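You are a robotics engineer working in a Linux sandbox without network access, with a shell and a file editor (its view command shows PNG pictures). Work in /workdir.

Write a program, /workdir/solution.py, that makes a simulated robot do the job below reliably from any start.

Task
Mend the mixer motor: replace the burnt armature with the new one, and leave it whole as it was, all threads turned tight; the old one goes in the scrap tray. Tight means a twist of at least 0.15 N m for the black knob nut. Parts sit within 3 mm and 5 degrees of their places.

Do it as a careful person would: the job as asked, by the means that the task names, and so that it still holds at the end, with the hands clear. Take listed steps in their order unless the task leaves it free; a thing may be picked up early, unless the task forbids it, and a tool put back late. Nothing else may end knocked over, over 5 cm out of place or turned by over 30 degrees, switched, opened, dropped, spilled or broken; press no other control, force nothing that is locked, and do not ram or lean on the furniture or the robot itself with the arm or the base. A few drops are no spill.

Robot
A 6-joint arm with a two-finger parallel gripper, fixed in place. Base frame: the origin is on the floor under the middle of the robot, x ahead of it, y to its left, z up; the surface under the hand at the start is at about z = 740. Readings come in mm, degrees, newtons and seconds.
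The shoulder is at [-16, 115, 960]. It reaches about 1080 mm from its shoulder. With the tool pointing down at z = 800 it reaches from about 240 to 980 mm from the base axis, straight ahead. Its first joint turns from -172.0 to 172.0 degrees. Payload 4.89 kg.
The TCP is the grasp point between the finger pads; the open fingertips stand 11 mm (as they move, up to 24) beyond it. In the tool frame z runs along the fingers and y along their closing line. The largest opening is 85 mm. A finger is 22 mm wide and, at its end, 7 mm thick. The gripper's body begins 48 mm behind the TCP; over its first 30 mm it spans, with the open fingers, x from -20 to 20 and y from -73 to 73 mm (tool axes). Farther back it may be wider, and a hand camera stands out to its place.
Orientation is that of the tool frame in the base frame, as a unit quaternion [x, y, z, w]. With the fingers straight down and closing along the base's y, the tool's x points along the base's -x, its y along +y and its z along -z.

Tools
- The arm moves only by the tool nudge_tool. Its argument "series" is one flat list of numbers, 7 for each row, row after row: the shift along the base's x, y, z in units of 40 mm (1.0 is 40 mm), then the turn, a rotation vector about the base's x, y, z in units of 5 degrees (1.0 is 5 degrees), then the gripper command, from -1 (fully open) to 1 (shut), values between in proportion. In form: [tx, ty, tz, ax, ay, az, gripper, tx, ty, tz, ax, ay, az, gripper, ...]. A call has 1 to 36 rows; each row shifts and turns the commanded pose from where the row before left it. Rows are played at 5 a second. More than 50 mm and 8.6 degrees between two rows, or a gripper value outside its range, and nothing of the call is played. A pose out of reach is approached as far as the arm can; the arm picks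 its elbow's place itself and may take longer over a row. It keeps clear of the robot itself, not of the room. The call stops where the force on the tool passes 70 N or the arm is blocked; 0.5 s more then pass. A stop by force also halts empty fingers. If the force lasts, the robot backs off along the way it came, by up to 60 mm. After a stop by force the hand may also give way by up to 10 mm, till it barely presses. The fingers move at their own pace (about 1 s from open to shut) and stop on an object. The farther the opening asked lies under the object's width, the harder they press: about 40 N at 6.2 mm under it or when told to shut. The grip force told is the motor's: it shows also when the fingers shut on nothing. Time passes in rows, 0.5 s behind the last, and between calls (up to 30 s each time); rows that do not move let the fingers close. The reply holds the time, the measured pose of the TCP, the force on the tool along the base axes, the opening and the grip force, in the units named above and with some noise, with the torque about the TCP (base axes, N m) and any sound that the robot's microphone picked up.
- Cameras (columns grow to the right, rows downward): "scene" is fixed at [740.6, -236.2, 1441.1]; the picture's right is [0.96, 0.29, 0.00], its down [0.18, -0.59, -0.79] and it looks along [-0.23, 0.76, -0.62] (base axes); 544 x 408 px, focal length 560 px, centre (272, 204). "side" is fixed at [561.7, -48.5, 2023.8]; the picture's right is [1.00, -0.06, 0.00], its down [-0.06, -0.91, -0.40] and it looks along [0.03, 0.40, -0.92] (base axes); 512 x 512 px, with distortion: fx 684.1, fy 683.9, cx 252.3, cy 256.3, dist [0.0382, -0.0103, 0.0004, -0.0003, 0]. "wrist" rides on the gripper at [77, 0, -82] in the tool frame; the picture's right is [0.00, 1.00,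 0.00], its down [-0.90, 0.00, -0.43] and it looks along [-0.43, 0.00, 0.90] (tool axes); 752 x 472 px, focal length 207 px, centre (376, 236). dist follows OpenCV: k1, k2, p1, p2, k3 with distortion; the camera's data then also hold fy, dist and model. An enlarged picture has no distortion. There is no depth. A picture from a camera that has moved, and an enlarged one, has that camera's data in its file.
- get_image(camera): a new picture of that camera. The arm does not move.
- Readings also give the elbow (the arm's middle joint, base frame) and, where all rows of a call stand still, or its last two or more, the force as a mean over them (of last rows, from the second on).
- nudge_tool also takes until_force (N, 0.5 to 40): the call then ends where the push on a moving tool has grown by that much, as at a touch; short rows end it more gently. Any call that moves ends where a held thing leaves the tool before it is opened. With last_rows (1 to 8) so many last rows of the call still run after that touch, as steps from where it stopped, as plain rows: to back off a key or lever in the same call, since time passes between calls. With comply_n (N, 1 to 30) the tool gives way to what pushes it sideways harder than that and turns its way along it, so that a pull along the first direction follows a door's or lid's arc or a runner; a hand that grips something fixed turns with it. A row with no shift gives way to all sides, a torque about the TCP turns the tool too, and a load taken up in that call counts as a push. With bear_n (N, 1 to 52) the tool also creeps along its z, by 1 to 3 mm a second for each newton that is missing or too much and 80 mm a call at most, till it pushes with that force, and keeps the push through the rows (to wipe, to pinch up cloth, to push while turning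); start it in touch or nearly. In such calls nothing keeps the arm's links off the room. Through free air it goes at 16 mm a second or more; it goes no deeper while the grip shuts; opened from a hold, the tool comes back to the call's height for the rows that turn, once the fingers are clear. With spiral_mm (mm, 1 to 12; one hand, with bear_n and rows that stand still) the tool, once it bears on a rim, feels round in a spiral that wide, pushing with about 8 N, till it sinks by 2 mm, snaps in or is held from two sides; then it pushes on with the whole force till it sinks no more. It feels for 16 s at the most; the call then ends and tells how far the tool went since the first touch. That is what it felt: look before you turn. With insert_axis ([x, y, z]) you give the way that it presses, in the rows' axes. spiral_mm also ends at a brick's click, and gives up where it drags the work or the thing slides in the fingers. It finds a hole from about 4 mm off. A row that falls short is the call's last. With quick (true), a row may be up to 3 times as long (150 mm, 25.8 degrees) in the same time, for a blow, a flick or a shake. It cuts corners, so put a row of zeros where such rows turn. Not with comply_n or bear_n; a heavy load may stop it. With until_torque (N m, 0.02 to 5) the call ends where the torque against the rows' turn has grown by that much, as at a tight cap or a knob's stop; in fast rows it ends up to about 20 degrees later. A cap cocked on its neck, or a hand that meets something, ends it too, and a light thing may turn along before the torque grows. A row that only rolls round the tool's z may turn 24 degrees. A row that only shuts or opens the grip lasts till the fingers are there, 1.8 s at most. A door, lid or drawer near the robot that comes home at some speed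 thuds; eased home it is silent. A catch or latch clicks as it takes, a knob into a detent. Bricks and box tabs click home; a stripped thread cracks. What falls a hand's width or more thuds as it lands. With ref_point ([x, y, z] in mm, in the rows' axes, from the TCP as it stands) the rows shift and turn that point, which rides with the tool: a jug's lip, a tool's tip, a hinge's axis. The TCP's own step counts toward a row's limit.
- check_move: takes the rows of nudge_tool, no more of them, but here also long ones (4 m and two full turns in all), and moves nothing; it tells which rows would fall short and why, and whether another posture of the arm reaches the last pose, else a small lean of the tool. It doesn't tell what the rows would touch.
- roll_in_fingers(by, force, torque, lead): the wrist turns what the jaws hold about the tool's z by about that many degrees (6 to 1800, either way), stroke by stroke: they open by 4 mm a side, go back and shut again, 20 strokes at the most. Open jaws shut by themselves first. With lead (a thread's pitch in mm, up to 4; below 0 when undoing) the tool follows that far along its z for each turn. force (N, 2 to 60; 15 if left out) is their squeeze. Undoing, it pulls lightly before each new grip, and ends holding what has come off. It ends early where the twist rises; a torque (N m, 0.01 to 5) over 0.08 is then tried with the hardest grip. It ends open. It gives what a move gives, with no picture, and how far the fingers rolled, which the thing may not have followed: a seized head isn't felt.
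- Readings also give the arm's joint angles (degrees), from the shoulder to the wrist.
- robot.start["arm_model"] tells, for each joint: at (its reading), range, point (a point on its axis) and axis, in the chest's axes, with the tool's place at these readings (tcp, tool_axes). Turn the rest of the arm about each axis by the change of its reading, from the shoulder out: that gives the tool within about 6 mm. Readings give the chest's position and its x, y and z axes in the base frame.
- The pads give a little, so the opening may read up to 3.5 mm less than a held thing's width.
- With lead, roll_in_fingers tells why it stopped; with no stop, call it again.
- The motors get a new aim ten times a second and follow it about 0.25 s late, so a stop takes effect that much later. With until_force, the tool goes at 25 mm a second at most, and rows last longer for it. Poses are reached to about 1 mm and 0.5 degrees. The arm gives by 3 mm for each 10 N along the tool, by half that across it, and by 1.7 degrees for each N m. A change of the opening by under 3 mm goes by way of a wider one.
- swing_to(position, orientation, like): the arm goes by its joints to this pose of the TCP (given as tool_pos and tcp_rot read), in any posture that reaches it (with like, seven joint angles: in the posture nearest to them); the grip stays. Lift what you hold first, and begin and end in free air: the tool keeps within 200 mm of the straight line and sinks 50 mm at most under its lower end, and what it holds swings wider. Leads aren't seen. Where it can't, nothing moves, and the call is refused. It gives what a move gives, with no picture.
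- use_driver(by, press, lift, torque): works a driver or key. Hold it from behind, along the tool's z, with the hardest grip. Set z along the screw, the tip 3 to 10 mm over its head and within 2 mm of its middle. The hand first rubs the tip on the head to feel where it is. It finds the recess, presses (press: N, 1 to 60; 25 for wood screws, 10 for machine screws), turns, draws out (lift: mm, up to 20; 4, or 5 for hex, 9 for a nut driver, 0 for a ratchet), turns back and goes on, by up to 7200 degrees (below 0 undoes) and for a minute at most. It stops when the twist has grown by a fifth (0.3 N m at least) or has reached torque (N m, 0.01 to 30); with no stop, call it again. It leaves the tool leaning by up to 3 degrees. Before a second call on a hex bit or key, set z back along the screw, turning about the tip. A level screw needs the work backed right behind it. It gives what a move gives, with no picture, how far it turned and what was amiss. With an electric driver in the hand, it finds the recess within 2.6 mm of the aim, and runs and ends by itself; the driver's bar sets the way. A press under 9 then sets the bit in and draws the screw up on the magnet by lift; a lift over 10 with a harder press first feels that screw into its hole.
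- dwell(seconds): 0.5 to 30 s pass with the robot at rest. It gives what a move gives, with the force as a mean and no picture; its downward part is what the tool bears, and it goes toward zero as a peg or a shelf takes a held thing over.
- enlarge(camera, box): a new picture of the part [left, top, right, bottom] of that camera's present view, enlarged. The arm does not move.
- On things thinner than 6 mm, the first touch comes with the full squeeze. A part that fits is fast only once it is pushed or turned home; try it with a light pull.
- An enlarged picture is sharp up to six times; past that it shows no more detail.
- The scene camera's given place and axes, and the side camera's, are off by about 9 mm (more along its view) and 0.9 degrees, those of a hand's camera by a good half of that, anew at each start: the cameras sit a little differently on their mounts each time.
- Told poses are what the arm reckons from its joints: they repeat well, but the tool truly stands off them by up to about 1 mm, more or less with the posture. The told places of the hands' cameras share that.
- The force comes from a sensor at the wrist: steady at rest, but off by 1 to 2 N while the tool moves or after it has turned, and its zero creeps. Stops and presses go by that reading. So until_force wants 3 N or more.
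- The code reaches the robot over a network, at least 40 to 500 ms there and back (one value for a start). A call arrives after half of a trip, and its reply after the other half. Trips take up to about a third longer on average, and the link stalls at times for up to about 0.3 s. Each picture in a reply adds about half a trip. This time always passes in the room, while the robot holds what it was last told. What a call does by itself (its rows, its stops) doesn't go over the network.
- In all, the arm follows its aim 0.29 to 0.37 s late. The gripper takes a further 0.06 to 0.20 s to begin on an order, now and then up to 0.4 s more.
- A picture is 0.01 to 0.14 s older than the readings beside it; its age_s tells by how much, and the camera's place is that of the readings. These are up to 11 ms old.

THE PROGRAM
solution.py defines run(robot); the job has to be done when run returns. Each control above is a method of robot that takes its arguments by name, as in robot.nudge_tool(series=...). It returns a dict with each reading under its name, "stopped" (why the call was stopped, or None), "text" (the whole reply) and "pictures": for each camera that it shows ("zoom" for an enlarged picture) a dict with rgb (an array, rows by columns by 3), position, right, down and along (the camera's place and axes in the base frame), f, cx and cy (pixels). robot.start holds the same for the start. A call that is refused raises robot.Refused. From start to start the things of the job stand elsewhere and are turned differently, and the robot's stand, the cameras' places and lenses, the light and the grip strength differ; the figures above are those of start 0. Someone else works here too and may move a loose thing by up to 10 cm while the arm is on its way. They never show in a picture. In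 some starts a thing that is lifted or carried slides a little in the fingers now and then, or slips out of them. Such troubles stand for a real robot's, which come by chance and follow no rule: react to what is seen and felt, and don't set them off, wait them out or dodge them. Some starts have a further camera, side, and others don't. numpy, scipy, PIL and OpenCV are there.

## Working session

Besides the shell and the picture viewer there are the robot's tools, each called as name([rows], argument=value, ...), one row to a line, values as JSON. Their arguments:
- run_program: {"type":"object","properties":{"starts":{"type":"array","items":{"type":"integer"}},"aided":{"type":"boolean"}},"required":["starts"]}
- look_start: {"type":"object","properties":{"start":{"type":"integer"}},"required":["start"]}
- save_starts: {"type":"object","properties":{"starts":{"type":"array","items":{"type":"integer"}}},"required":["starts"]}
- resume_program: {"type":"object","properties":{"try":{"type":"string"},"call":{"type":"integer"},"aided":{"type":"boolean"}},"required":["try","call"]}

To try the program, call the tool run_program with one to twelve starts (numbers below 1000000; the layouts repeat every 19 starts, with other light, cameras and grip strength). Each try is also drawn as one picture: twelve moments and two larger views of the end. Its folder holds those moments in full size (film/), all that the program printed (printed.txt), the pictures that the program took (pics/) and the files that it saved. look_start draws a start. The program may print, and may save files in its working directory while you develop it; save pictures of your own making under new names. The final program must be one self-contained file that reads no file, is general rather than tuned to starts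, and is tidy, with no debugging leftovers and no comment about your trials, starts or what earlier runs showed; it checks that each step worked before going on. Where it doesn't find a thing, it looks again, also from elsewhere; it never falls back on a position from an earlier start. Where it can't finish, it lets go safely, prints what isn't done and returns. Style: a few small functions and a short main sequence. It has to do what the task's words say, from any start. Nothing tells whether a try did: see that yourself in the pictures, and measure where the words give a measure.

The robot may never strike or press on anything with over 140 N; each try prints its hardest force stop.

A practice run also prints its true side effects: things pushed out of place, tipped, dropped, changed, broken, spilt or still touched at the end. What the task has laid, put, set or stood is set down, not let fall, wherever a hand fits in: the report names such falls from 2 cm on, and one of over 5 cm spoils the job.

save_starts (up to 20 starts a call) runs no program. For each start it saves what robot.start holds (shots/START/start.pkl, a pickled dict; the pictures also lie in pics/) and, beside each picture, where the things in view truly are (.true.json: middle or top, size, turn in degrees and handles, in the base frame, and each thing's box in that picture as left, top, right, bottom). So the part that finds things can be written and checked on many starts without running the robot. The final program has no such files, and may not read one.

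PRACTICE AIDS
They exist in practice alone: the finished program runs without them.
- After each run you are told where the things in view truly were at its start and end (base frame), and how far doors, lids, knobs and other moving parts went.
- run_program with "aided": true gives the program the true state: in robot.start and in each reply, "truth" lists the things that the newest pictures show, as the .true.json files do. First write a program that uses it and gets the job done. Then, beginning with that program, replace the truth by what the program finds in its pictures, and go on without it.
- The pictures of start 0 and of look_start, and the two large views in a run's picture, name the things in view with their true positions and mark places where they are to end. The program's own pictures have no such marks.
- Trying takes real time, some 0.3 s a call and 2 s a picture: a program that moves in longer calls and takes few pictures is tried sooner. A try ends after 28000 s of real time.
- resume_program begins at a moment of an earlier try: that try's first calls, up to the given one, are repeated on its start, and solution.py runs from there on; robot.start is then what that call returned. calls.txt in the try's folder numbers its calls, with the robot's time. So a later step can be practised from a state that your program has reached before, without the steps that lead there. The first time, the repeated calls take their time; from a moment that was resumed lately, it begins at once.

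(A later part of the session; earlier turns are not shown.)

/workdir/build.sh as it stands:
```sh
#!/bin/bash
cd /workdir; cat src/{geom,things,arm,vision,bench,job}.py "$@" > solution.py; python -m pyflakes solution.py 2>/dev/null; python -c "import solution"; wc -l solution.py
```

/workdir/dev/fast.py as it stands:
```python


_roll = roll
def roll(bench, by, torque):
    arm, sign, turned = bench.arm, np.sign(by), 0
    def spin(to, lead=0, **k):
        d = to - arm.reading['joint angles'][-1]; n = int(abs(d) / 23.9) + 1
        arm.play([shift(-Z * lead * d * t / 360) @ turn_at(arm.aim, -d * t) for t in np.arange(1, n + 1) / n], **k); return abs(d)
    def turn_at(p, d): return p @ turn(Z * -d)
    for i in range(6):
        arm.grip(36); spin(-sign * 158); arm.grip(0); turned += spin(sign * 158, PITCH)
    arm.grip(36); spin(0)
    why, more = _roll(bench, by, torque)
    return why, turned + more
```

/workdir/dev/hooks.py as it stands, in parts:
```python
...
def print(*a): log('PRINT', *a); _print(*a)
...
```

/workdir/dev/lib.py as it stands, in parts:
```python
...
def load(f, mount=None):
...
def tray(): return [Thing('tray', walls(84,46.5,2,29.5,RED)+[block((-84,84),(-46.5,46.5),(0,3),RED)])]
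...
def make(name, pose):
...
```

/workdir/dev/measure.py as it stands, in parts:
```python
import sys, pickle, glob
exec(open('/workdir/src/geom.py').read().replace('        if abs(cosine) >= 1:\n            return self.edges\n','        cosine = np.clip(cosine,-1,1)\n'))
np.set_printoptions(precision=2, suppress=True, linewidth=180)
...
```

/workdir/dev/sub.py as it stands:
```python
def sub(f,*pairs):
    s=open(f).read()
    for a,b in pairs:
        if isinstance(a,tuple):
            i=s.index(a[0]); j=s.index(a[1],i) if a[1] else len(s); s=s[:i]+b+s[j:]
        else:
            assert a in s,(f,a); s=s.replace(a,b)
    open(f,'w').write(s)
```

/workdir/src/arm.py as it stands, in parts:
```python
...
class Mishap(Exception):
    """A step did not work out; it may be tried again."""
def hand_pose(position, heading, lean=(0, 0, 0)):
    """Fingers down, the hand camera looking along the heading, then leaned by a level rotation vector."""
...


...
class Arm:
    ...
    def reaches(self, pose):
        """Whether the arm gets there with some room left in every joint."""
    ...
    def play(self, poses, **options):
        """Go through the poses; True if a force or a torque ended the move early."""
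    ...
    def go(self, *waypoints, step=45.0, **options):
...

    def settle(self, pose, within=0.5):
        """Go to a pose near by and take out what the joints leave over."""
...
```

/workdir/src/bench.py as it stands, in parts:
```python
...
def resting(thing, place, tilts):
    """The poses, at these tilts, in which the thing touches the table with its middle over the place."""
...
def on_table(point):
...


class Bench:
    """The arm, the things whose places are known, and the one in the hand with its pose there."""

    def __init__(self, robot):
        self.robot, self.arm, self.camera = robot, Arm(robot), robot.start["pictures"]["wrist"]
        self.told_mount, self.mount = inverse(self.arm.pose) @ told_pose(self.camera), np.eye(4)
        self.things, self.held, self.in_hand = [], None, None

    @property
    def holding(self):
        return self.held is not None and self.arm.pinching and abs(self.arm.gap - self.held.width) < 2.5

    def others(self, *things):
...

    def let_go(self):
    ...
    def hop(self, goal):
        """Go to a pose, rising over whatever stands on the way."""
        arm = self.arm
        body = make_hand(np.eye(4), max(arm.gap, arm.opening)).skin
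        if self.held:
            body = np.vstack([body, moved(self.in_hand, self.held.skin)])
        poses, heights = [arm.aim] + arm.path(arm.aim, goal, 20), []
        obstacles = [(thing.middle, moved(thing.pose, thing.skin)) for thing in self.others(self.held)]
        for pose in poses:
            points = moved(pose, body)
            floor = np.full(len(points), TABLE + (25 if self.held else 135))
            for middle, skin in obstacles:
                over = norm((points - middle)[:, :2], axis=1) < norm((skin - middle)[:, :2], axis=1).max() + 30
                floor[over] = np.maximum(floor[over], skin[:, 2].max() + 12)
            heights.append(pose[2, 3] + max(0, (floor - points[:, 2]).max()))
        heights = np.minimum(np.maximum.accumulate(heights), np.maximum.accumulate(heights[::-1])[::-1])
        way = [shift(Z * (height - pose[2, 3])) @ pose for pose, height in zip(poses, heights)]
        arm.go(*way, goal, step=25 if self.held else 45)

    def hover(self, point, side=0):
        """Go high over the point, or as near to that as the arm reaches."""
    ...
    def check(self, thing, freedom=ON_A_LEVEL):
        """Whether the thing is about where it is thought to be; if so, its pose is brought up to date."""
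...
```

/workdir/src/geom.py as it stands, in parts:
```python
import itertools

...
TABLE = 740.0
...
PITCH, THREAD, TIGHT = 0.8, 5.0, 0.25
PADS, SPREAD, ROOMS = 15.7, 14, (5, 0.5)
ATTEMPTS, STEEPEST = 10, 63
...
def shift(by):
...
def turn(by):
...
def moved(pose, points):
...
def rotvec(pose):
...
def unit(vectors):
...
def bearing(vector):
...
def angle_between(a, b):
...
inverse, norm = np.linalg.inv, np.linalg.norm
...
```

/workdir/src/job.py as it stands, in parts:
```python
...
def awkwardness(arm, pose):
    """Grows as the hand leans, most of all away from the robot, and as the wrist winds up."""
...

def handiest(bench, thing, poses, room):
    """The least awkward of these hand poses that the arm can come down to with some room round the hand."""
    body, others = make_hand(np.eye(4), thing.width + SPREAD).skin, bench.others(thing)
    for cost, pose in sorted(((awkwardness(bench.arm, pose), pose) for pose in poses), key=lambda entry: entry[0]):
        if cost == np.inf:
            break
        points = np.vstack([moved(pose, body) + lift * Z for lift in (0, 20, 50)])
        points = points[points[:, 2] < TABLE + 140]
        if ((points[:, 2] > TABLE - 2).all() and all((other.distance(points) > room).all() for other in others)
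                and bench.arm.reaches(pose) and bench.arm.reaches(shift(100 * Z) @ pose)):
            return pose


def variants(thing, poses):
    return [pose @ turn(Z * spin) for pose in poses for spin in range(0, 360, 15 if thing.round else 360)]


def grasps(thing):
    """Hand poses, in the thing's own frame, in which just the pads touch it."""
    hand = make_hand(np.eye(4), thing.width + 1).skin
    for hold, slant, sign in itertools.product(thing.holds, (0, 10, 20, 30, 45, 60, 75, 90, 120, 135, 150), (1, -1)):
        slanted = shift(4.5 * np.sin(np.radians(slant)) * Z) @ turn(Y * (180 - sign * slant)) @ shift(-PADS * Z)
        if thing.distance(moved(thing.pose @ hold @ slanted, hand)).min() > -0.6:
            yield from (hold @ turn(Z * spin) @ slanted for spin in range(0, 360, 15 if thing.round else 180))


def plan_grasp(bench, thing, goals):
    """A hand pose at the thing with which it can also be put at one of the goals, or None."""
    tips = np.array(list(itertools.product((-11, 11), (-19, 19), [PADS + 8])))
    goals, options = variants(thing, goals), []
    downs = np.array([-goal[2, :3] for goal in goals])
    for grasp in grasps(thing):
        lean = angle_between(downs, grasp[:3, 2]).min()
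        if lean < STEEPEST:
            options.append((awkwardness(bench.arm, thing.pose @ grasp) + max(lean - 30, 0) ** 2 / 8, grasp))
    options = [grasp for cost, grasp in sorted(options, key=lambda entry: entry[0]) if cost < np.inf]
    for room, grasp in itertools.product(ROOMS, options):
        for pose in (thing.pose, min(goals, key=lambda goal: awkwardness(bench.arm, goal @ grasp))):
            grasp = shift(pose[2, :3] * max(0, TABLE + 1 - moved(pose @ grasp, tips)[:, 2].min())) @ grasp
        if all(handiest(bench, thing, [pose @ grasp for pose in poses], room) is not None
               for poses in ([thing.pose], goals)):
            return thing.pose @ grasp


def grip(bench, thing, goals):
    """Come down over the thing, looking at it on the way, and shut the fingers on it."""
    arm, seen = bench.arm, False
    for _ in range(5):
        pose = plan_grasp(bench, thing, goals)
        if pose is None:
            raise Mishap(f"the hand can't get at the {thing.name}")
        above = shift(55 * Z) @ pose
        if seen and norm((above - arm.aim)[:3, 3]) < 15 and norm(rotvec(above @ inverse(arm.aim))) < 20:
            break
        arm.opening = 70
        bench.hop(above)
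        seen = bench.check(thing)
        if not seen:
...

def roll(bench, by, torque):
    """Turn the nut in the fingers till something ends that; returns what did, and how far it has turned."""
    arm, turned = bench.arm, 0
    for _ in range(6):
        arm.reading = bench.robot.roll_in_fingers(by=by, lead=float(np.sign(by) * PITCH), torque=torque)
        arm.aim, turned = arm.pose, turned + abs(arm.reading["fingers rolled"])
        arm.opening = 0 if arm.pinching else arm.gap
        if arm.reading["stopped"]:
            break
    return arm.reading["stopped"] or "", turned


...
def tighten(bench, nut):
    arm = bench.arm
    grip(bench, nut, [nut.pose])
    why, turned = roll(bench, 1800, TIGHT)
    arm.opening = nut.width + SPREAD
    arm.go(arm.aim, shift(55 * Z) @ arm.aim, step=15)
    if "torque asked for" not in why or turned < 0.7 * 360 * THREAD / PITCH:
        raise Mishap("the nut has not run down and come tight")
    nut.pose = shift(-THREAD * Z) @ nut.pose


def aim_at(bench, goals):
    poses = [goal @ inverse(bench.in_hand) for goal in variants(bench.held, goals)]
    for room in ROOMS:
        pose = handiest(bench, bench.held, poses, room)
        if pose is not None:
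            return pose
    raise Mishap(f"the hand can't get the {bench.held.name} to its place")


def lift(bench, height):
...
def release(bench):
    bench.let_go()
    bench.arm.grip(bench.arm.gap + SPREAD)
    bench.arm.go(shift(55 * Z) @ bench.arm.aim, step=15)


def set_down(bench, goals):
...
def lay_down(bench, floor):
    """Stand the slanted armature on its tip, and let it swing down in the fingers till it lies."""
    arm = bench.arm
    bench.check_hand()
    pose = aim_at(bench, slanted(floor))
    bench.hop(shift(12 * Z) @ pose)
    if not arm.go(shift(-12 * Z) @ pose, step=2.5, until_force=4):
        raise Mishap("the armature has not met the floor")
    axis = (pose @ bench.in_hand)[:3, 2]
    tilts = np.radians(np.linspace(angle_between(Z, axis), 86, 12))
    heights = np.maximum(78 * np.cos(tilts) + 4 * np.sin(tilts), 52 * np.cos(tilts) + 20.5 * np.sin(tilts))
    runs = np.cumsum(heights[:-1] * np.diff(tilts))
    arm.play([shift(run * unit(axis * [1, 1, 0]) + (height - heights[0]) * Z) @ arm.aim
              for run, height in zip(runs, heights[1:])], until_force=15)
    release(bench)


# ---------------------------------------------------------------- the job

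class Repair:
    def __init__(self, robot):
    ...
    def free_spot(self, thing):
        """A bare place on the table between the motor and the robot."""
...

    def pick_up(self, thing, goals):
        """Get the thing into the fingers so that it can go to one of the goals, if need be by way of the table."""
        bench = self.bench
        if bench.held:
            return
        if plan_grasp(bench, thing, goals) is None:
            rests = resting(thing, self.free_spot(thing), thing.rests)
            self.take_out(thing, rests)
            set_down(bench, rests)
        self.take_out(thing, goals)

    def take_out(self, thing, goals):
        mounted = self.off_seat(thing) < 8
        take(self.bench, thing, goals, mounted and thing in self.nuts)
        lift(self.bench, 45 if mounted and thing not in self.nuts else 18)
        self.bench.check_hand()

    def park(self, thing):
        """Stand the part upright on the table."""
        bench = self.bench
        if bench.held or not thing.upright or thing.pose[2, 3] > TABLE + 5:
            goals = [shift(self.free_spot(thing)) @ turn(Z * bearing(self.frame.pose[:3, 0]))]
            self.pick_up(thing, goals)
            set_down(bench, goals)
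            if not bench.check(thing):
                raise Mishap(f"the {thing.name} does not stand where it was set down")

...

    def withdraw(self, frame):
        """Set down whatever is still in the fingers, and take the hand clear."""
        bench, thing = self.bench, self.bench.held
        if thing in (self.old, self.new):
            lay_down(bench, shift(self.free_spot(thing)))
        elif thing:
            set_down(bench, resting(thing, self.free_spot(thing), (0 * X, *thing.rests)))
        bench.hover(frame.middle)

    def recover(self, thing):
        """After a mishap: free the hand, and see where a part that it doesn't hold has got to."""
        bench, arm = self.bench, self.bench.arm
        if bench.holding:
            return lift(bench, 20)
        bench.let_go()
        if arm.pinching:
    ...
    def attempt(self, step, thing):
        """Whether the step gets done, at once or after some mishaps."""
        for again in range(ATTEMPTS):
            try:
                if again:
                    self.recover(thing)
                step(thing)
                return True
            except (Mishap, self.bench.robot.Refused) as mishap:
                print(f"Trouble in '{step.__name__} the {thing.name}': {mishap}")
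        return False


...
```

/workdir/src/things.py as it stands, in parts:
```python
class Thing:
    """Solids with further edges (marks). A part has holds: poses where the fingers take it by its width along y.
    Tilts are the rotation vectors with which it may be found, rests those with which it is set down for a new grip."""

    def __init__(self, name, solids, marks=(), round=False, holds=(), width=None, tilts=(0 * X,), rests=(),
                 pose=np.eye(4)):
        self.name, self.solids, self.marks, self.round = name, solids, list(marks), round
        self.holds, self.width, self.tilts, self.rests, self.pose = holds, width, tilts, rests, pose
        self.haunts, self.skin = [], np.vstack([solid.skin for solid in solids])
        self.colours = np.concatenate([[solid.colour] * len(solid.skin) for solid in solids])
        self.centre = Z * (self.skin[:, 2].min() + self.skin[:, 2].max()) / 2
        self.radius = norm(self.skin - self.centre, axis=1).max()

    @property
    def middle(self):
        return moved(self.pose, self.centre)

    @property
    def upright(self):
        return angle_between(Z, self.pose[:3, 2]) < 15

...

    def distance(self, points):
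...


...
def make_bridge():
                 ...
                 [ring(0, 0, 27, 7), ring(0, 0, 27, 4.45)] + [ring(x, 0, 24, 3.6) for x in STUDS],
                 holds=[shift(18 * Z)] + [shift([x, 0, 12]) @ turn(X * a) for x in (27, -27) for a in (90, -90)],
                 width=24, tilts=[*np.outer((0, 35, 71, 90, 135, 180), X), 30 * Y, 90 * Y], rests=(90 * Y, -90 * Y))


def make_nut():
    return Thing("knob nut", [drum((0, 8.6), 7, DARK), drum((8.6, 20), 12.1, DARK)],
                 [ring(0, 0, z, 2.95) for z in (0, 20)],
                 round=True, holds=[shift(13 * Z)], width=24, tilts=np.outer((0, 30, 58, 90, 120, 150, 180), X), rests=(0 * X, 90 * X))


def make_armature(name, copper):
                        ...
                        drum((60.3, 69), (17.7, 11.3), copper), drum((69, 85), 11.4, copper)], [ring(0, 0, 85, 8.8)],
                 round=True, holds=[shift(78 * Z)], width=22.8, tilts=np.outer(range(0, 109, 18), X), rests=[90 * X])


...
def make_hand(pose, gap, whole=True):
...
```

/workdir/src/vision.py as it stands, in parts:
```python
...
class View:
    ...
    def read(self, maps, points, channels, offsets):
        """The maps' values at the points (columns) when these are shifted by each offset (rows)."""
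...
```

```bash
cd /workdir && cat > /tmp/e5.py <<'EOF'
exec(open('/workdir/dev/sub.py').read())
sub('src/things.py',
("A part has holds: poses where the fingers take it by its width along y.","A part has holds: poses for the fingers, each with its width along y."),
("holds=(), width=None, tilts=(0 * X,), rests=(),\n                 pose=np.eye(4)):","holds=(), tilts=(0 * X,), rests=(), pose=np.eye(4)):"),
("self.holds, self.width, self.tilts, self.rests, self.pose = holds, width, tilts, rests, pose","self.holds, self.tilts, self.rests, self.pose, self.haunts = holds, tilts, rests, pose, []"),
("self.haunts, self.skin = [], np","self.skin = np"),
("""holds=[shift(18 * Z)] + [shift([x, 0, 12]) @ turn(X * a) for x in (27, -27) for a in (90, -90)],
                 width=24, tilts""","""holds=[(shift(18 * Z), 24)]
                 + [(shift([x, 0, 12]) @ turn(X * a), 24) for x in (27, -27) for a in (90, -90)],
                 tilts"""),
("""for z in (0, 20)],
                 round=True, holds=[shift(13 * Z)], width=24, tilts""","""for z in (0, 20)], round=True,
                 holds=[(shift(13 * Z), 24), (shift(10 * Z) @ turn(90 * X), 20)],
                 tilts"""),
("round=True, holds=[shift(78 * Z)], width=22.8, tilts","round=True, holds=[(shift(78 * Z), 22.8), (shift(39 * Z), 40.9)],\n                 tilts"))
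sub('src/bench.py',("self.held.width","self.width"),
("self.things, self.held, self.in_hand = [], None, None","self.things, self.held, self.in_hand, self.width = [], None, None, None"),
("with its pose there.","with its pose and width there."))
sub('src/job.py',
("def handiest(bench, thing, poses, room):","def handiest(bench, thing, poses, opening, room):"),
("make_hand(np.eye(4), thing.width + SPREAD).skin, bench","make_hand(np.eye(4), opening).skin, bench"),
(("def grasps(","def roll("),'''def grasps(thing):
    """Hand poses, in the thing's own frame, in which just the pads touch it; each comes with its width."""
    for hold, width in thing.holds:
        hand = make_hand(np.eye(4), width + 1).skin
        for slant, sign in itertools.product((0, 10, 20, 30, 45, 60, 75, 90, 120, 135, 150), (1, -1)):
            grasp = shift(4.5 * np.sin(np.radians(slant)) * Z) @ turn(Y * (180 - sign * slant)) @ shift(-PADS * Z)
            if thing.distance(moved(thing.pose @ hold @ grasp, hand)).min() > -0.6:
                for spun in variants(thing, [np.eye(4)]):
                    yield spun @ hold @ grasp, width
                yield hold @ turn(180 * Z) @ grasp, width


def plan_grasp(bench, thing, goals):
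    """A hand pose, with width and opening, to take the thing so that it can be put at one of the goals; or None."""
    tips = np.array(list(itertools.product((-11, 11), (-19, 19), [PADS + 8])))
    goals, options = variants(thing, goals), []
    downs = np.array([-goal[2, :3] for goal in goals])
    for grasp, width in grasps(thing):
        lean, cost = angle_between(downs, grasp[:3, 2]).min(), awkwardness(bench.arm, thing.pose @ grasp)
        if lean < STEEPEST and cost < np.inf:
            options.append((cost + max(lean - 30, 0) ** 2 / 8 + 500 * (width != thing.holds[0][1]), grasp, width))
    for (room, spread), (_, grasp, width) in itertools.product(ROOMS, sorted(options, key=lambda entry: entry[0])):
        for pose in (thing.pose, min(goals, key=lambda goal: awkwardness(bench.arm, goal @ grasp))):
            grasp = shift(pose[2, :3] * max(0, TABLE + 1 - moved(pose @ grasp, tips)[:, 2].min())) @ grasp
        if (handiest(bench, thing, [thing.pose @ grasp], width + spread, room) is not None
                and handiest(bench, thing, [goal @ grasp for goal in goals], width + SPREAD, room) is not None):
            return thing.pose @ grasp, width, width + spread


def grip(bench, thing, goals):
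    """Come down over the thing, looking at it on the way, and shut the fingers on it."""
    arm, seen = bench.arm, False
    for _ in range(5):
        plan = plan_grasp(bench, thing, goals)
        if not plan:
            raise Mishap(f"the hand can't get at the {thing.name}")
        pose, bench.width, opening = plan
        above = shift(55 * Z) @ pose
        if seen and norm((above - arm.aim)[:3, 3]) < 15 and norm(rotvec(above @ inverse(arm.aim))) < 20:
            break
        arm.opening = 70
        bench.hop(above)
        seen = bench.check(thing)
        if not seen:
            raise Mishap(f"the {thing.name} is no longer where it was")
    arm.opening = opening
    arm.settle(shift(45 * Z) @ pose)
    if arm.go(pose, step=5, until_force=6) and arm.pose[2, 3] > pose[2, 3] + 2:
        raise Mishap(f"the fingers met something over the {thing.name}")
    arm.settle(pose)
    arm.grip(0)
    if abs(arm.gap - bench.width) > 2.5:
        raise Mishap(f"the fingers did not get the {thing.name}")


'''),
("arm.opening = nut.width + SPREAD","arm.opening = bench.width + SPREAD"),
("""    for room in ROOMS:
        pose = handiest(bench, bench.held, poses, room)""","""    for room, _ in ROOMS:
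        pose = handiest(bench, bench.held, poses, bench.width + SPREAD, room)"""),
("    axis = (pose @ bench.in_hand)[:3, 2]\n","    axis, pivot = (pose @ bench.in_hand)[:3, 2], moved(inverse(bench.in_hand), PADS * Z)[2]\n"),
("np.maximum(78 * np.cos(tilts) + 4 * np.sin(tilts), 52 * np.cos(tilts) + 20.5 * np.sin(tilts))","pivot * np.cos(tilts) + np.maximum(4 * np.sin(tilts), 20.5 * np.sin(tilts) - 26 * np.cos(tilts))"),
("if plan_grasp(bench, thing, goals) is None:","if not plan_grasp(bench, thing, goals):"))
sub('src/geom.py',("PADS, SPREAD, ROOMS = 15.7, 14, (5, 0.5)","PADS, SPREAD = 15.7, 14\nROOMS = ((5, SPREAD), (0.5, SPREAD), (0.5, 6))"))
EOF
python /tmp/e5.py; ./build.sh dev/spy.py dev/hooks.py dev/fast.py
cat > dev/t14.py <<'EOF'
"""parts lying against obstacles: does the planner get them?"""
exec(open('/workdir/dev/lib.py').read()); cv2.setNumThreads(1)
class R: pass
def world(s):
    r=R(); r.start=pickle.load(open(f'/workdir/shots/{s}/start.pkl','rb')); j=Repair(r); b=j.bench
    tr={q['name']:q for f in glob.glob(f'/workdir/shots/{s}/pics/*.true.json') for q in json.load(open(f))['things']}
    j.frame.pose=shift(on_table(tr['bearing bridge']['centre']))@turn(Z*-45); nest=make('motor',j.frame.pose)
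    t=tr['mixer scrap']; j.tray.pose=shift(on_table(t['top']))@turn(Z*t['yaw']); j.stand.pose=shift(on_table(tr['new armature']['centre']))
    j.old.pose=j.frame.pose@j.seats[j.old]; j.bridge.pose=j.frame.pose@j.seats[j.bridge]
    b.things=[j.frame,nest,j.tray,j.stand]; return j,b
def one(k):
    rng=np.random.default_rng(k); j,b=world(k%19); t0=time.time()
    t,tilt=[(j.nuts[0],0*X),(j.nuts[0],58*X),(j.nuts[0],90*X),(j.nuts[0],180*X),(j.new,90*X),(j.bridge,0*X),(j.bridge,71*X),(j.bridge,90*X),(j.bridge,180*X)][k%9]
    if t is not j.new: b.things.append(j.old)
    if t is j.nuts[0]: b.things.append(j.bridge)
    a=rng.uniform(0,360); d=turn(Z*a)[:3,0]; p0=resting(t,j.frame.middle,[tilt])[0]; m=on_table(j.frame.middle); p0=shift(m)@turn(Z*rng.uniform(0,360))@shift(-m)@p0
    for r in np.arange(55,400,1.):
        t.pose=shift(d*r)@p0
        if min(o.distance(moved(t.pose,t.skin)).min() for o in b.things)>0: break
    final=[j.frame.pose@j.seats[t]] if t is j.new else None; spot=on_table(j.frame.middle+150*unit(on_table(b.arm.base)-m)); final=final or [shift(spot)@turn(Z*-45)]; o=''
    for n in range(4):
        goals=final; g=plan_grasp(b,t,goals)
        if g is None: goals=resting(t,spot,t.rests); g=plan_grasp(b,t,goals)
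        if g is None: o+='X'; break
        b.held,b.in_hand,b.width=t,inverse(g[0])@t.pose,g[1]; t.pose=aim_at(b,goals)@b.in_hand; p=t.pose; b.held=None; o+='%d%s '%(g[1],'n' if g[2]-g[1]<10 else '')
        if goals is final: break
    else: o+='LOOP'
    return t.name[:5]+' %d'%tilt[0],o,time.time()-t0,k
from multiprocessing import Pool
from collections import Counter,defaultdict
with Pool(2) as p: out=p.map(one,range(int(sys.argv[1])))
D=defaultdict(Counter)
for a,o,t,k in out: D[a][o]+=1
for a in D: print(a,dict(D[a]))
print(max(t for _,_,t,_ in out),[k for a,o,t,k in out if 'X' in o])
EOF
export OMP_NUM_THREADS=1 OPENBLAS_NUM_THREADS=1; time python dev/t14.py 180
```

```text
1108 solution.py
knob  0 {'24 24 ': 2, '24 ': 11, 'X': 6, '24n ': 1}
knob  58 {'X': 14, '24 ': 4, '24 24 ': 2}
knob  90 {'X': 13, '24 ': 1, '24 24 24 24 LOOP': 1, '20 24 ': 3, '24 24 ': 2}
knob  180 {'X': 4, '24 24 ': 14, '24 24 24 24 LOOP': 2}
new a 90 {'40 22 ': 7, 'X': 2, '22 22 ': 3, '22 ': 7, '22n ': 1}
beari 0 {'24 ': 12, 'X': 7, '24n ': 1}
beari 71 {'24 24 ': 20}
beari 90 {'X': 4, '24 24 ': 16}
beari 180 {'24 24 ': 12, 'X': 8}
29.555519580841064 [1, 2, 3, 7, 11, 12, 13, 17, 19, 26, 27, 28, 29, 30, 36, 37, 47, 53, 54, 55, 56, 59, 64, 65, 68, 71, 74, 77, 80, 83, 88, 91, 92, 95, 100, 110, 111, 116, 118, 122, 127, 128, 135, 136, 137, 142, 145, 154, 158, 161, 162, 166, 169, 170, 171, 172, 173, 176]
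real	7m34.163s
user	12m48.981s
sys	0m16.516s
```

```bash
cd /workdir && cat > /tmp/e6.py <<'EOF'
exec(open('/workdir/dev/sub.py').read())
sub('src/things.py',
("A part has holds: poses for the fingers, each with its width along y.","A part has holds: poses where the fingers take it by its width along y."),
("holds=(), tilts=(0 * X,), rests=(), pose=np.eye(4)):","holds=(), width=0, tilts=(0 * X,), rests=(),\n                 pose=np.eye(4)):"),
("self.holds, self.tilts, self.rests, self.pose, self.haunts = holds, tilts, rests, pose, []","self.holds, self.width, self.tilts, self.rests, self.pose, self.haunts = holds, width, tilts, rests, pose, []"),
("""holds=[(shift(18 * Z), 24)]
                 + [(shift([x, 0, 12]) @ turn(X * a), 24) for x in (27, -27) for a in (90, -90)],
                 tilts""","""holds=[shift(18 * Z)] + [shift([x, 0, 12]) @ turn(X * a) for x in (27, -27) for a in (90, -90)],
                 width=24, tilts"""),
("""for z in (0, 20)], round=True,
                 holds=[(shift(13 * Z), 24), (shift(10 * Z) @ turn(90 * X), 20)],
""","""for z in (0, 20)], round=True, holds=[shift(13 * Z)], width=24,
"""),
("holds=[(shift(78 * Z), 22.8), (shift(39 * Z), 40.9)],\n                 tilts","holds=[shift(78 * Z)], width=22.8, tilts"))
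sub('src/bench.py',("self.width) < 2.5","self.held.width) < 2.5"),
("self.things, self.held, self.in_hand, self.width = [], None, None, None","self.things, self.held, self.in_hand = [], None, None"),
("with its pose and width there.","with its pose there."))
sub('src/geom.py',("PADS, SPREAD = 15.7, 14\nROOMS = ((5, SPREAD), (0.5, SPREAD), (0.5, 6))","PADS, SPREAD, ROOMS = 15.7, 14, (5, 0.5)"))
sub('src/job.py',
(("def handiest(","def variants("),'''def gets_to(bench, thing, pose, body, room):
    """Whether the arm can come down to this hand pose at the thing, with some room round the hand's body."""
    points = np.vstack([moved(pose, body) + lift * Z for lift in (0, 20, 50)])
    layers = [points[points[:, 2] < TABLE + height] for height in (30, 140)]
    return ((points[:, 2] > TABLE - 2).all()
            and all((other.distance(layer) > room).all() for layer in layers for other in bench.others(thing))
            and bench.arm.reaches(pose) and bench.arm.reaches(shift(100 * Z) @ pose))


def handiest(bench, thing, poses, room):
    """The least awkward of these hand poses at the thing that the arm gets to, or None."""
    costs, body = np.array([awkwardness(bench.arm, pose) for pose in poses]), hand_skin(thing.width + SPREAD)
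    return next((poses[i] for i in costs.argsort() if costs[i] < np.inf and gets_to(bench, thing, poses[i], body, room)),
                None)


'''),
(("def grasps(","def roll("),'''def grasps(thing):
    """Hand poses, in the thing's own frame, in which just the pads touch it."""
    for hold, slant, sign in itertools.product(thing.holds, (0, 10, 20, 30, 45, 60, 75, 90, 120, 135, 150), (1, -1)):
        grasp = shift(4.5 * np.sin(np.radians(slant)) * Z) @ turn(Y * (180 - sign * slant)) @ shift(-PADS * Z)
        if thing.distance(moved(thing.pose @ hold @ grasp, hand_skin(thing.width + 1))).min() > -0.6:
            yield from (hold @ turn(Z * spin) @ grasp for spin in range(0, 360, 15 if thing.round else 180))


def plan_grasp(bench, thing, goals):
    """A hand pose at the thing with which it can also be put at one of the goals, or None."""
    tips = np.array(list(itertools.product((-11, 11), (-19, 19), [PADS + 8])))
    goals, options = variants(thing, goals), []
    downs = np.array([-goal[2, :3] for goal in goals])
    for grasp in grasps(thing):
        lean = angle_between(downs, grasp[:3, 2]).min()
        if lean < STEEPEST:
            options.append((awkwardness(bench.arm, thing.pose @ grasp) + max(lean - 30, 0) ** 2 / 8, grasp))
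    options = [grasp for cost, grasp in sorted(options, key=lambda entry: entry[0]) if cost < np.inf]
    for room, grasp in itertools.product(ROOMS, options):
        for down in (-thing.pose[2, :3], downs[(downs @ grasp[:3, 2]).argmax()]):
            floor = (thing.skin @ down).max() + 0
        for pose in (thing.pose, goals[(downs @ grasp[:3, 2]).argmax()]):
            grasp = shift(pose[2, :3] * max(0, TABLE + 1 - moved(pose @ grasp, tips)[:, 2].min())) @ grasp
        if all(handiest(bench, thing, [pose @ grasp for pose in poses], room) is not None
               for poses in ([thing.pose], goals)):
            return thing.pose @ grasp


def plan_pinch(bench, thing):
    """A hand pose, with its opening, that has the fingers on either side of some piece of the thing, or None."""
    skin, options = moved(thing.pose, thing.skin), []
    for heading, lean, aside, up in itertools.product(range(0, 360, 10), (0, 20, -20), range(-24, 25, 6), (0, 7, 14)):
        pose = hand_pose(skin.mean(0) + up * Z, heading) @ turn(Y * lean) @ shift([aside, 0, -PADS])
        x, y, z = moved(inverse(pose), skin).T
        if np.mean((abs(x) < 8) & (z < PADS + 6)) > 0.05 and abs(aside) < 0.5 * thing.radius:
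            low, high = y[abs(x) < 13].min(), y[abs(x) < 13].max()
            cost = high - low + 2 * abs(aside) + 2 * up + awkwardness(bench.arm, pose) / 4
            options.append((cost, pose @ shift(Y * (low + high) / 2), round(high - low + 7)))
    return next(((pose, opening) for _, pose, opening in sorted(options, key=lambda entry: entry[0])
                 if opening < 85 and gets_to(bench, thing, pose, hand_skin(opening), min(ROOMS))), None)


def pinch(arm, pose, opening):
    """Come down to the pose from above, and shut the fingers there."""
    arm.opening = opening
    arm.settle(shift(45 * Z) @ pose)
    if arm.go(pose, step=5, until_force=6) and arm.pose[2, 3] > pose[2, 3] + 2:
        raise Mishap("the fingers met something on their way down")
    arm.settle(pose)
    arm.grip(0)


def grip(bench, thing, goals):
    """Come down over the thing, looking at it on the way, and shut the fingers on it."""
    arm, seen = bench.arm, False
    for _ in range(5):
        pose = plan_grasp(bench, thing, goals)
        if pose is None:
            raise Mishap(f"the hand can't get at the {thing.name}")
        above = shift(55 * Z) @ pose
        if seen and norm((above - arm.aim)[:3, 3]) < 15 and norm(rotvec(above @ inverse(arm.aim))) < 20:
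            break
        arm.opening = 70
        bench.hop(above)
        seen = bench.check(thing)
        if not seen:
            raise Mishap(f"the {thing.name} is no longer where it was")
    pinch(arm, pose, thing.width + SPREAD)
    if abs(arm.gap - thing.width) > 2.5:
        raise Mishap(f"the fingers did not get the {thing.name}")


def fish_out(bench, thing):
    """Lift a part out of a tight place by whatever piece of it the fingers get at."""
    arm, plan = bench.arm, plan_pinch(bench, thing)
    if not plan:
        raise Mishap(f"the hand can't get at the {thing.name}")
    bench.hop(shift(55 * Z) @ plan[0])
    pinch(arm, *plan)
    if not arm.pinching:
        raise Mishap(f"the fingers did not get the {thing.name}")
    bench.held, bench.in_hand = thing, inverse(arm.pose) @ thing.pose
    lift(bench, 18)


'''.replace('''        for down in (-thing.pose[2, :3], downs[(downs @ grasp[:3, 2]).argmax()]):
            floor = (thing.skin @ down).max() + 0
''','')),
("arm.opening = bench.width + SPREAD","arm.opening = nut.width + SPREAD"),
("""    for room, _ in ROOMS:
        pose = handiest(bench, bench.held, poses, bench.width + SPREAD, room)""","""    for room in ROOMS:
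        pose = handiest(bench, bench.held, poses, room)"""),
("    axis, pivot = (pose @ bench.in_hand)[:3, 2], moved(inverse(bench.in_hand), PADS * Z)[2]\n","    axis = (pose @ bench.in_hand)[:3, 2]\n"),
("pivot * np.cos(tilts) + np.maximum(4 * np.sin(tilts), 20.5 * np.sin(tilts) - 26 * np.cos(tilts))","np.maximum(78 * np.cos(tilts) + 4 * np.sin(tilts), 52 * np.cos(tilts) + 20.5 * np.sin(tilts))"),
(("    def pick_up(","    def take_out("),'''    def pick_up(self, thing, goals):
        """Get the part into the fingers so that it can go to one of the goals, if need be by way of the table."""
        bench = self.bench
        if bench.held:
            return
        if plan_grasp(bench, thing, goals) is None:
            spot = self.free_spot(thing)
            rests = [pose for pose in resting(thing, spot, thing.rests)
                     if pose[:2, 2] @ unit((spot - bench.arm.base)[:2]) < 0.2]
            if plan_grasp(bench, thing, rests) is None:
                fish_out(bench, thing)
                put_aside(bench, spot)
                raise Mishap(f"the {thing.name} had to be got out of a tight place")
            self.take_out(thing, rests)
            set_down(bench, rests)
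        self.take_out(thing, goals)

'''),
('''

# ---------------------------------------------------------------- the job''','''

def put_aside(bench, spot):
    """Put the held thing down at the spot, however it sits in the fingers; one that would topple is laid down."""
    arm, thing = bench.arm, bench.held
    skin = moved(arm.aim @ bench.in_hand, thing.skin)
    if np.ptp(skin[:, 2]) > 80 and thing.round:
        return lay_down(bench, shift(spot))
    pose = shift(spot - [*skin[:, :2].mean(0), skin[:, 2].min()]) @ arm.aim
    bench.hop(shift(25 * Z) @ pose)
    arm.go(shift(-15 * Z) @ pose, step=2.5, until_force=4)
    release(bench)


# ---------------------------------------------------------------- the job'''),
(("    def withdraw(","        bench.let_go()"),'''    def withdraw(self, frame):
        """Put down whatever is still in the fingers, and take the hand clear."""
        if self.bench.held:
            put_aside(self.bench, self.free_spot(self.bench.held))
        self.bench.hover(frame.middle)

    def recover(self, thing, afresh):
        """After a mishap, go on with a part that is still held well; else, or afresh, let go and look for it."""
        bench, arm = self.bench, self.bench.arm
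        if bench.holding:
            lift(bench, 20)
            if not afresh:
                return
            put_aside(bench, self.free_spot(bench.held))
'''),
("self.recover(thing)","self.recover(thing, afresh=again % 3 == 0)"))
sub('src/bench.py',("body = make_hand(np.eye(4), max(arm.gap, arm.opening)).skin","body = hand_skin(round(max(arm.gap, arm.opening)))"))
s=open('src/things.py').read()+'''

@functools.cache
def hand_skin(gap):
    return make_hand(np.eye(4), gap).skin
'''
open('src/things.py','w').write(s)
sub('src/geom.py',("import itertools","import functools\nimport itertools"))
sub('dev/t14.py',(("    for n in range(4):","    else: o+='LOOP'"),'''    for n in range(4):
        goals=final; g=plan_grasp(b,t,goals)
        if g is None: goals=[p for p in resting(t,spot,t.rests) if p[:2,2]@unit((spot-b.arm.base)[:2])<.2]; g=plan_grasp(b,t,goals)
        if g is None:
            q=plan_pinch(b,t); o+='X' if q is None else 'P%d/%d'%(q[1]//10*10,round((moved(q[0],PADS*Z)-moved(t.pose,t.skin).mean(0))[2]/7)); break
        b.held,b.in_hand=t,inverse(g)@t.pose; t.pose=aim_at(b,goals)@b.in_hand; b.held=None; o+='g'
        if goals is final: break
'''))
EOF
python /tmp/e6.py; ./build.sh dev/spy.py dev/hooks.py dev/fast.py
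export OMP_NUM_THREADS=1 OPENBLAS_NUM_THREADS=1; time python dev/t14.py 180
```

```text
1160 solution.py
knob  0 {'gg': 4, 'g': 11, 'P30/0': 5}
knob  58 {'P30/0': 12, 'g': 4, 'P30/1': 2, 'gg': 2}
knob  90 {'P30/0': 10, 'X': 1, 'g': 1, 'gg': 3, 'P30/1': 1, 'P20/0': 4}
knob  180 {'P30/0': 2, 'X': 2, 'gg': 16}
new a 90 {'P40/0': 4, 'P60/1': 1, 'gg': 4, 'g': 7, 'P50/0': 3, 'P70/0': 1}
beari 0 {'g': 12, 'P40/1': 2, 'P30/0': 2, 'P50/0': 2, 'P30/1': 1, 'P80/1': 1}
beari 71 {'gg': 19, 'ggggLOOP': 1}
beari 90 {'P60/0': 1, 'gg': 16, 'P30/0': 1, 'P20/0': 1, 'P50/0': 1}
beari 180 {'gg': 12, 'P50/0': 1, 'P40/0': 4, 'P30/0': 2, 'P70/0': 1}
1.7165632247924805 [11, 12, 30]
real	0m52.754s
user	1m39.397s
sys	0m1.106s
```

```bash
cd /workdir && cat > /tmp/e7.py <<'EOF'
exec(open('/workdir/dev/sub.py').read())
sub('src/job.py',("goals = [shift(self.free_spot(thing)) @ turn(Z * bearing(self.frame.pose[:3, 0]))]","goals = resting(thing, self.free_spot(thing), [0 * X])"))
EOF
python /tmp/e7.py
cat > dev/chaos.py <<'EOF'


# practice only: let go of a carried part near the motor, to exercise the recovery code
_hop, CH = Bench.hop, {}
def hop(self, goal):
    rng = CH.setdefault('rng', np.random.default_rng(int(self.camera['rgb'].sum())))
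    if self.held and CH.get(self.held, 0) < 1 and rng.random() < 0.6:
        motor = [t for t in self.things if t.name == 'motor frame'][0].middle; play = self.arm.play; want = rng.uniform(25, 100)
        def cut(poses, **k):
            d = np.array([norm((moved(p @ self.in_hand, self.held.centre) - motor)[:2]) for p in poses]); i = abs(d - want).argmin()
            if abs(d[i] - want) > 15: return play(poses, **k)
            CH[self.held] = CH.get(self.held, 0) + 1; play(poses[:i + 1], **k); self.arm.opening = 50; play([self.arm.aim]); raise Mishap('practice drop at %.0f' % d[i])
        self.arm.play = cut
        try: return _hop(self, goal)
        finally: del self.arm.play
    return _hop(self, goal)
Bench.hop = hop
EOF
./build.sh dev/spy.py dev/hooks.py dev/fast.py dev/chaos.py
```

```text
1177 solution.py
```

run_program(starts=[0,2,7,9,14,18], aided=true)

```text
start 0: the program ran to its end; ended at 1155 s after 498 calls; force stops 0; side effects: mixer bridge was dropped, not set down; mixer new was dropped, not set down; mixer burnt was dropped, not set down; picture: runs/017_start0/film.png
truly, at the start (base frame, mm): new armature middle [781.0, 332.0, 803.0], turned -63.0 degrees; bearing bridge middle [574.0, 348.0, 837.0], turned -45.0 degrees; black knob nut middle [546.0, 376.0, 858.0], turned -45.0 degrees; black knob nut middle [602.0, 320.0, 858.0], turned -45.0 degrees; burnt armature middle [574.0, 348.0, 807.0], turned -45.0 degrees; mixer scrap top [617.0, 518.0, 744.0], turned 121.0 degrees; mixer motor frame middle [574.0, 348.0, 802.0], turned -45.0 degrees; lock nut middle [334.0, 567.0, 747.0], turned -45.0 degrees; canopy middle [419.0, 638.0, 774.0], turned -45.0 degrees; thumb nut middle [293.0, 608.0, 752.0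], turned -45.0 degrees; scrap tray middle [617.0, 518.0, 755.0], turned 121.0 degrees
truly, at the end (base frame, mm): new armature middle [574.0, 348.0, 807.0], turned 151.0 degrees; bearing bridge middle [574.0, 348.0, 837.0], turned 135.0 degrees; black knob nut middle [546.0, 376.0, 858.0], turned 121.0 degrees; black knob nut middle [603.0, 320.0, 858.0], turned -110.0 degrees; burnt armature middle [608.0, 566.0, 763.0], turned -77.0 degrees; mixer scrap top [600.0, 564.0, 744.0], turned 101.0 degrees; mixer motor frame middle [574.0, 348.0, 802.0], turned -45.0 degrees; armature stand middle [781.0, 332.0, 749.0], turned -63.0 degrees; scrap tray middle [600.0, 564.0, 755.0], turned 101.0 degrees; canopy middle [419.0, 638.0, 774.0], turned -45.0 degrees; lock nut middle [334.0, 567.0, 747.0], turned -45.0 degrees
Trouble in 'park the knob nut': practice drop at 91
Trouble in 'park the knob nut': practice drop at 84
Trouble in 'park the knob nut': the fingers met something on their way down
Trouble in 'park the bearing bridge': practice drop at 65
Trouble in 'scrap the burnt armature': practice drop at 80
Trouble in 'mount the new armature': practice drop at 34
Trouble in 'mount the knob nut': the knob nut met something over its place
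Trouble in 'mount the knob nut': the knob nut met something over its place
Trouble in 'mount the knob nut': the knob nut met something over its place

start 2: the program ran to its end; ended at 1076 s after 453 calls; force stops 0; side effects: mixer new was dropped, not set down; mixer burnt was dropped, not set down; mixer bridge was dropped, not set down; picture: runs/017_start2/film.png
truly, at the start (base frame, mm): new armature middle [726.0, 390.0, 803.0], turned -70.0 degrees; bearing bridge middle [503.0, 419.0, 837.0], turned -45.0 degrees; black knob nut middle [475.0, 447.0, 858.0], turned -45.0 degrees; black knob nut middle [532.0, 390.0, 858.0], turned -45.0 degrees; burnt armature middle [503.0, 419.0, 807.0], turned -45.0 degrees; mixer scrap top [524.0, 599.0, 744.0], turned 56.0 degrees; mixer motor frame middle [503.0, 419.0, 802.0], turned -45.0 degrees; lock nut middle [263.0, 638.0, 747.0], turned -45.0 degrees
truly, at the end (base frame, mm): new armature middle [504.0, 419.0, 807.0], turned -164.0 degrees; bearing bridge middle [504.0, 419.0, 837.0], turned -45.0 degrees; black knob nut middle [476.0, 447.0, 858.0], turned -3.0 degrees; black knob nut middle [532.0, 391.0, 858.0], turned 164.0 degrees; burnt armature middle [519.0, 604.0, 763.0], turned 57.0 degrees; mixer scrap top [524.0, 599.0, 744.0], turned 56.0 degrees; mixer motor frame middle [504.0, 419.0, 802.0], turned -45.0 degrees; scrap tray middle [524.0, 599.0, 755.0], turned 56.0 degrees; armature stand middle [767.0, 385.0, 749.0], turned -60.0 degrees; canopy middle [348.0, 709.0, 774.0], turned -45.0 degrees; lock nut middle [263.0, 638.0, 747.0], turned -45.0 degrees; leaflet middle [744.0, 663.0, 873.0], turned -43.0 degrees
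Trouble in 'park the bearing bridge': practice drop at 35
Trouble in 'scrap the burnt armature': practice drop at 19
Trouble in 'mount the new armature': practice drop at 95
Trouble in 'mount the new armature': the new armature had to be got out of a tight place
Trouble in 'mount the bearing bridge': the bearing bridge had to be got out of a tight place
Trouble in 'mount the knob nut': practice drop at 57

start 7: the program ran to its end; ended at 997 s after 358 calls; force stops 0; side effects: none; picture: runs/017_start7/film.png
truly, at the start (base frame, mm): new armature middle [823.0, 426.0, 803.0], turned -44.0 degrees; bearing bridge middle [574.0, 419.0, 837.0], turned -45.0 degrees; black knob nut middle [546.0, 447.0, 858.0], turned -45.0 degrees; black knob nut middle [602.0, 390.0, 858.0], turned -45.0 degrees; burnt armature middle [574.0, 419.0, 807.0], turned -45.0 degrees; mixer scrap top [651.0, 551.0, 744.0], turned 80.0 degrees
truly, at the end (base frame, mm): new armature middle [823.0, 426.0, 803.0], turned -44.0 degrees; bearing bridge middle [574.0, 420.0, 837.0], turned -45.0 degrees; black knob nut middle [364.0, 384.0, 752.0], turned 155.0 degrees; black knob nut middle [473.0, 337.0, 750.0], turned -118.0 degrees; burnt armature middle [574.0, 419.0, 807.0], turned -44.0 degrees; mixer scrap top [651.0, 551.0, 744.0], turned 80.0 degrees; mixer motor frame middle [574.0, 419.0, 802.0], turned -45.0 degrees; scrap tray middle [651.0, 551.0, 755.0], turned 80.0 degrees; armature stand middle [823.0, 426.0, 749.0], turned -44.0 degrees; canopy middle [419.0, 709.0, 774.0], turned -45.0 degrees; lock nut middle [334.0, 638.0, 747.0], turned -45.0 degrees
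Trouble in 'park the knob nut': practice drop at 99
Trouble in 'park the knob nut': the fingers did not get the knob nut
Trouble in 'park the knob nut': the hand can't get at the knob nut
Trouble in 'park the knob nut': the fingers met something on their way down
Trouble in 'park the knob nut': the hand can't get at the knob nut
Trouble in 'park the knob nut': the fingers did not get the knob nut
Trouble in 'park the knob nut': the hand can't get at the knob nut
Trouble in 'park the knob nut': the fingers did not get the knob nut
Trouble in 'park the knob nut': the hand can't get at the knob nut
Trouble in 'park the knob nut': the fingers met something on their way down
Not done: park the knob nut
Not done: park the bearing bridge
Not done: scrap the burnt armature
Not done: mount the new armature
Not done: mount the bearing bridge
Not done: mount the knob nut
Not done: mount the knob nut

start 9: the program ran to its end; ended at 915 s after 419 calls; force stops 0; side effects: none; picture: runs/017_start9/film.png
truly, at the start (base frame, mm): new armature middle [711.0, 444.0, 803.0], turned -37.0 degrees; bearing bridge middle [574.0, 489.0, 837.0], turned -45.0 degrees; black knob nut middle [546.0, 518.0, 858.0], turned -45.0 degrees; black knob nut middle [602.0, 461.0, 858.0], turned -45.0 degrees; burnt armature middle [574.0, 489.0, 807.0], turned -45.0 degrees; mixer scrap top [594.0, 630.0, 744.0], turned -124.0 degrees; mixer motor frame middle [574.0, 489.0, 802.0], turned -45.0 degrees
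truly, at the end (base frame, mm): new armature middle [575.0, 489.0, 807.0], turned -69.0 degrees; bearing bridge middle [575.0, 489.0, 837.0], turned -45.0 degrees; black knob nut middle [546.0, 517.0, 858.0], turned 114.0 degrees; black knob nut middle [603.0, 461.0, 858.0], turned -91.0 degrees; burnt armature middle [589.0, 640.0, 763.0], turned -122.0 degrees; mixer scrap top [594.0, 630.0, 744.0], turned -124.0 degrees; mixer motor frame middle [574.0, 489.0, 802.0], turned -45.0 degrees; armature stand middle [711.0, 444.0, 749.0], turned -37.0 degrees; scrap tray middle [594.0, 630.0, 755.0], turned -124.0 degrees; canopy middle [419.0, 779.0, 774.0], turned -45.0 degrees; lock nut middle [334.0, 709.0, 747.0], turned -45.0 degrees; leaflet middle [770.0, 782.0, 873.0], turned -35.0 degrees
Trouble in 'park the knob nut': practice drop at 38
Trouble in 'park the knob nut': stopped in row 15: the held thing left the tool; the commanded pose is now the measured one
Trouble in 'park the knob nut': practice drop at 39

start 14: the program ran to its end; ended at 316 s after 139 calls; force stops 11, the hardest at 94 N; side effects: mixer frame was pushed out of place; mixer bridge is still touched; mixer burnt is still touched; picture: runs/017_start14/film.png
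truly, at the start (base frame, mm): new armature middle [749.0, 356.0, 803.0], turned -53.0 degrees; bearing bridge middle [574.0, 348.0, 837.0], turned -45.0 degrees; black knob nut middle [546.0, 376.0, 858.0], turned -45.0 degrees; black knob nut middle [602.0, 320.0, 858.0], turned -45.0 degrees; burnt armature middle [574.0, 348.0, 807.0], turned -45.0 degrees; mixer scrap top [560.0, 551.0, 744.0], turned -39.0 degrees; mixer motor frame middle [574.0, 348.0, 802.0], turned -45.0 degrees
truly, at the end (base frame, mm): new armature middle [749.0, 356.0, 803.0], turned -53.0 degrees; bearing bridge middle [373.0, 248.0, 832.0], turned -146.0 degrees; black knob nut middle [407.0, 270.0, 852.0], turned -145.0 degrees; black knob nut middle [368.0, 140.0, 752.0], turned 29.0 degrees; burnt armature middle [374.0, 248.0, 801.0], turned -143.0 degrees; mixer scrap top [560.0, 551.0, 744.0], turned -39.0 degrees; mixer motor frame middle [374.0, 248.0, 796.0], turned -145.0 degrees; lock nut middle [334.0, 567.0, 747.0], turned -45.0 degrees; scrap tray middle [560.0, 551.0, 755.0], turned -39.0 degrees; thumb nut middle [293.0, 608.0, 752.0], turned -45.0 degrees; canopy middle [419.0, 638.0, 774.0], turned -45.0 degrees; armature stand middle [749.0, 356.0, 749.0], turned -53.0 degrees; thumb nut middle [253.0, 648.0, 752.0], turned -45.0 degrees
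knob nut': the knob nut is caught
Trouble in 'park the knob nut': the hand can't get the knob nut to its place
Trouble in 'park the knob nut': the hand can't get the knob nut to its place
Trouble in 'park the knob nut': stopped in row 15: the force on the tool passed its limit at 70 N (the readings are from after the stop); the commanded pose is now the measured one
Trouble in 'withdraw the motor frame': stopped in row 16: the force on the tool passed its limit at 70 N (the readings are from after the stop); the commanded pose is now the measured one
Trouble in 'withdraw the motor frame': stopped in row 15: the force on the tool passed its limit at 88 N (the readings are from after the stop); the commanded pose is now the measured one
Trouble in 'withdraw the motor frame': stopped in row 16: the force on the tool passed its limit at 94 N (the readings are from after the stop); the commanded pose is now the measured one
Trouble in 'withdraw the motor frame': stopped in row 16: the force on the tool passed its limit at 82 N (the readings are from after the stop); the commanded pose is now the measured one
Trouble in 'withdraw the motor frame': stopped in row 15: the force on the tool passed its limit at 90 N (the readings are from after the stop); the commanded pose is now the measured one
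Trouble in 'withdraw the motor frame': stopped in row 16: the force on the tool passed its limit at 91 N (the readings are from after the stop); the commanded pose is now the measured one
Trouble in 'withdraw the motor frame': stopped in row 16: the force on the tool passed its limit at 94 N (the readings are from after the stop); the commanded pose is now the measured one
Trouble in 'withdraw the motor frame': stopped in row 16: the force on the tool passed its limit at 91 N (the readings are from after the stop); the commanded pose is now the measured one
Trouble in 'withdraw the motor frame': stopped in row 16: the force on the tool passed its limit at 82 N (the readings are from after the stop); the commanded pose is now the measured one
Trouble in 'withdraw the motor frame': stopped in row 15: the force on the tool passed its limit at 90 N (the readings are from after the stop); the commanded pose is now the measured one
Not done: park the knob nut
Not done: park the knob nut
Not done: park the bearing bridge
Not done: scrap the burnt armature
Not done: mount the new armature
Not done: mount the bearing bridge
Not done: mount the knob nut
Not done: mount the knob nut

start 18: the program ran to its end; ended at 1489 s after 554 calls; force stops 0; side effects: none; picture: runs/017_start18/film.png
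truly, at the start (base frame, mm): new armature middle [774.0, 406.0, 803.0], turned -82.0 degrees; bearing bridge middle [539.0, 383.0, 837.0], turned -45.0 degrees; black knob nut middle [511.0, 412.0, 858.0], turned -45.0 degrees; black knob nut middle [567.0, 355.0, 858.0], turned -45.0 degrees; burnt armature middle [539.0, 383.0, 807.0], turned -45.0 degrees; mixer scrap top [554.0, 576.0, 744.0], turned -27.0 degrees
truly, at the end (base frame, mm): new armature middle [538.0, 383.0, 807.0], turned -116.0 degrees; bearing bridge middle [538.0, 383.0, 837.0], turned -45.0 degrees; black knob nut middle [510.0, 412.0, 858.0], turned -84.0 degrees; black knob nut middle [567.0, 355.0, 858.0], turned -108.0 degrees; burnt armature middle [558.0, 592.0, 763.0], turned -29.0 degrees; mixer scrap top [556.0, 588.0, 744.0], turned -26.0 degrees; mixer motor frame middle [538.0, 383.0, 802.0], turned -45.0 degrees; scrap tray middle [556.0, 588.0, 755.0], turned -26.0 degrees; armature stand middle [774.0, 406.0, 749.0], turned -82.0 degrees; canopy middle [383.0, 673.0, 774.0], turned -45.0 degrees; lock nut middle [298.0, 602.0, 747.0], turned -45.0 degrees
Trouble in 'park the knob nut': practice drop at 35
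Trouble in 'park the knob nut': practice drop at 73
Trouble in 'park the bearing bridge': practice drop at 83
Trouble in 'park the bearing bridge': the hand can't get at the bearing bridge
Trouble in 'park the bearing bridge': the fingers met something on their way down
Trouble in 'park the bearing bridge': the fingers met something on their way down
Trouble in 'park the bearing bridge': the bearing bridge is not to be seen in the fingers
Trouble in 'park the bearing bridge': the hand can't get the bearing bridge to its place
Trouble in 'park the bearing bridge': the hand can't get at the bearing bridge
Trouble in 'park the bearing bridge': the bearing bridge is no longer where it was
Trouble in 'scrap the burnt armature': practice drop at 85
```

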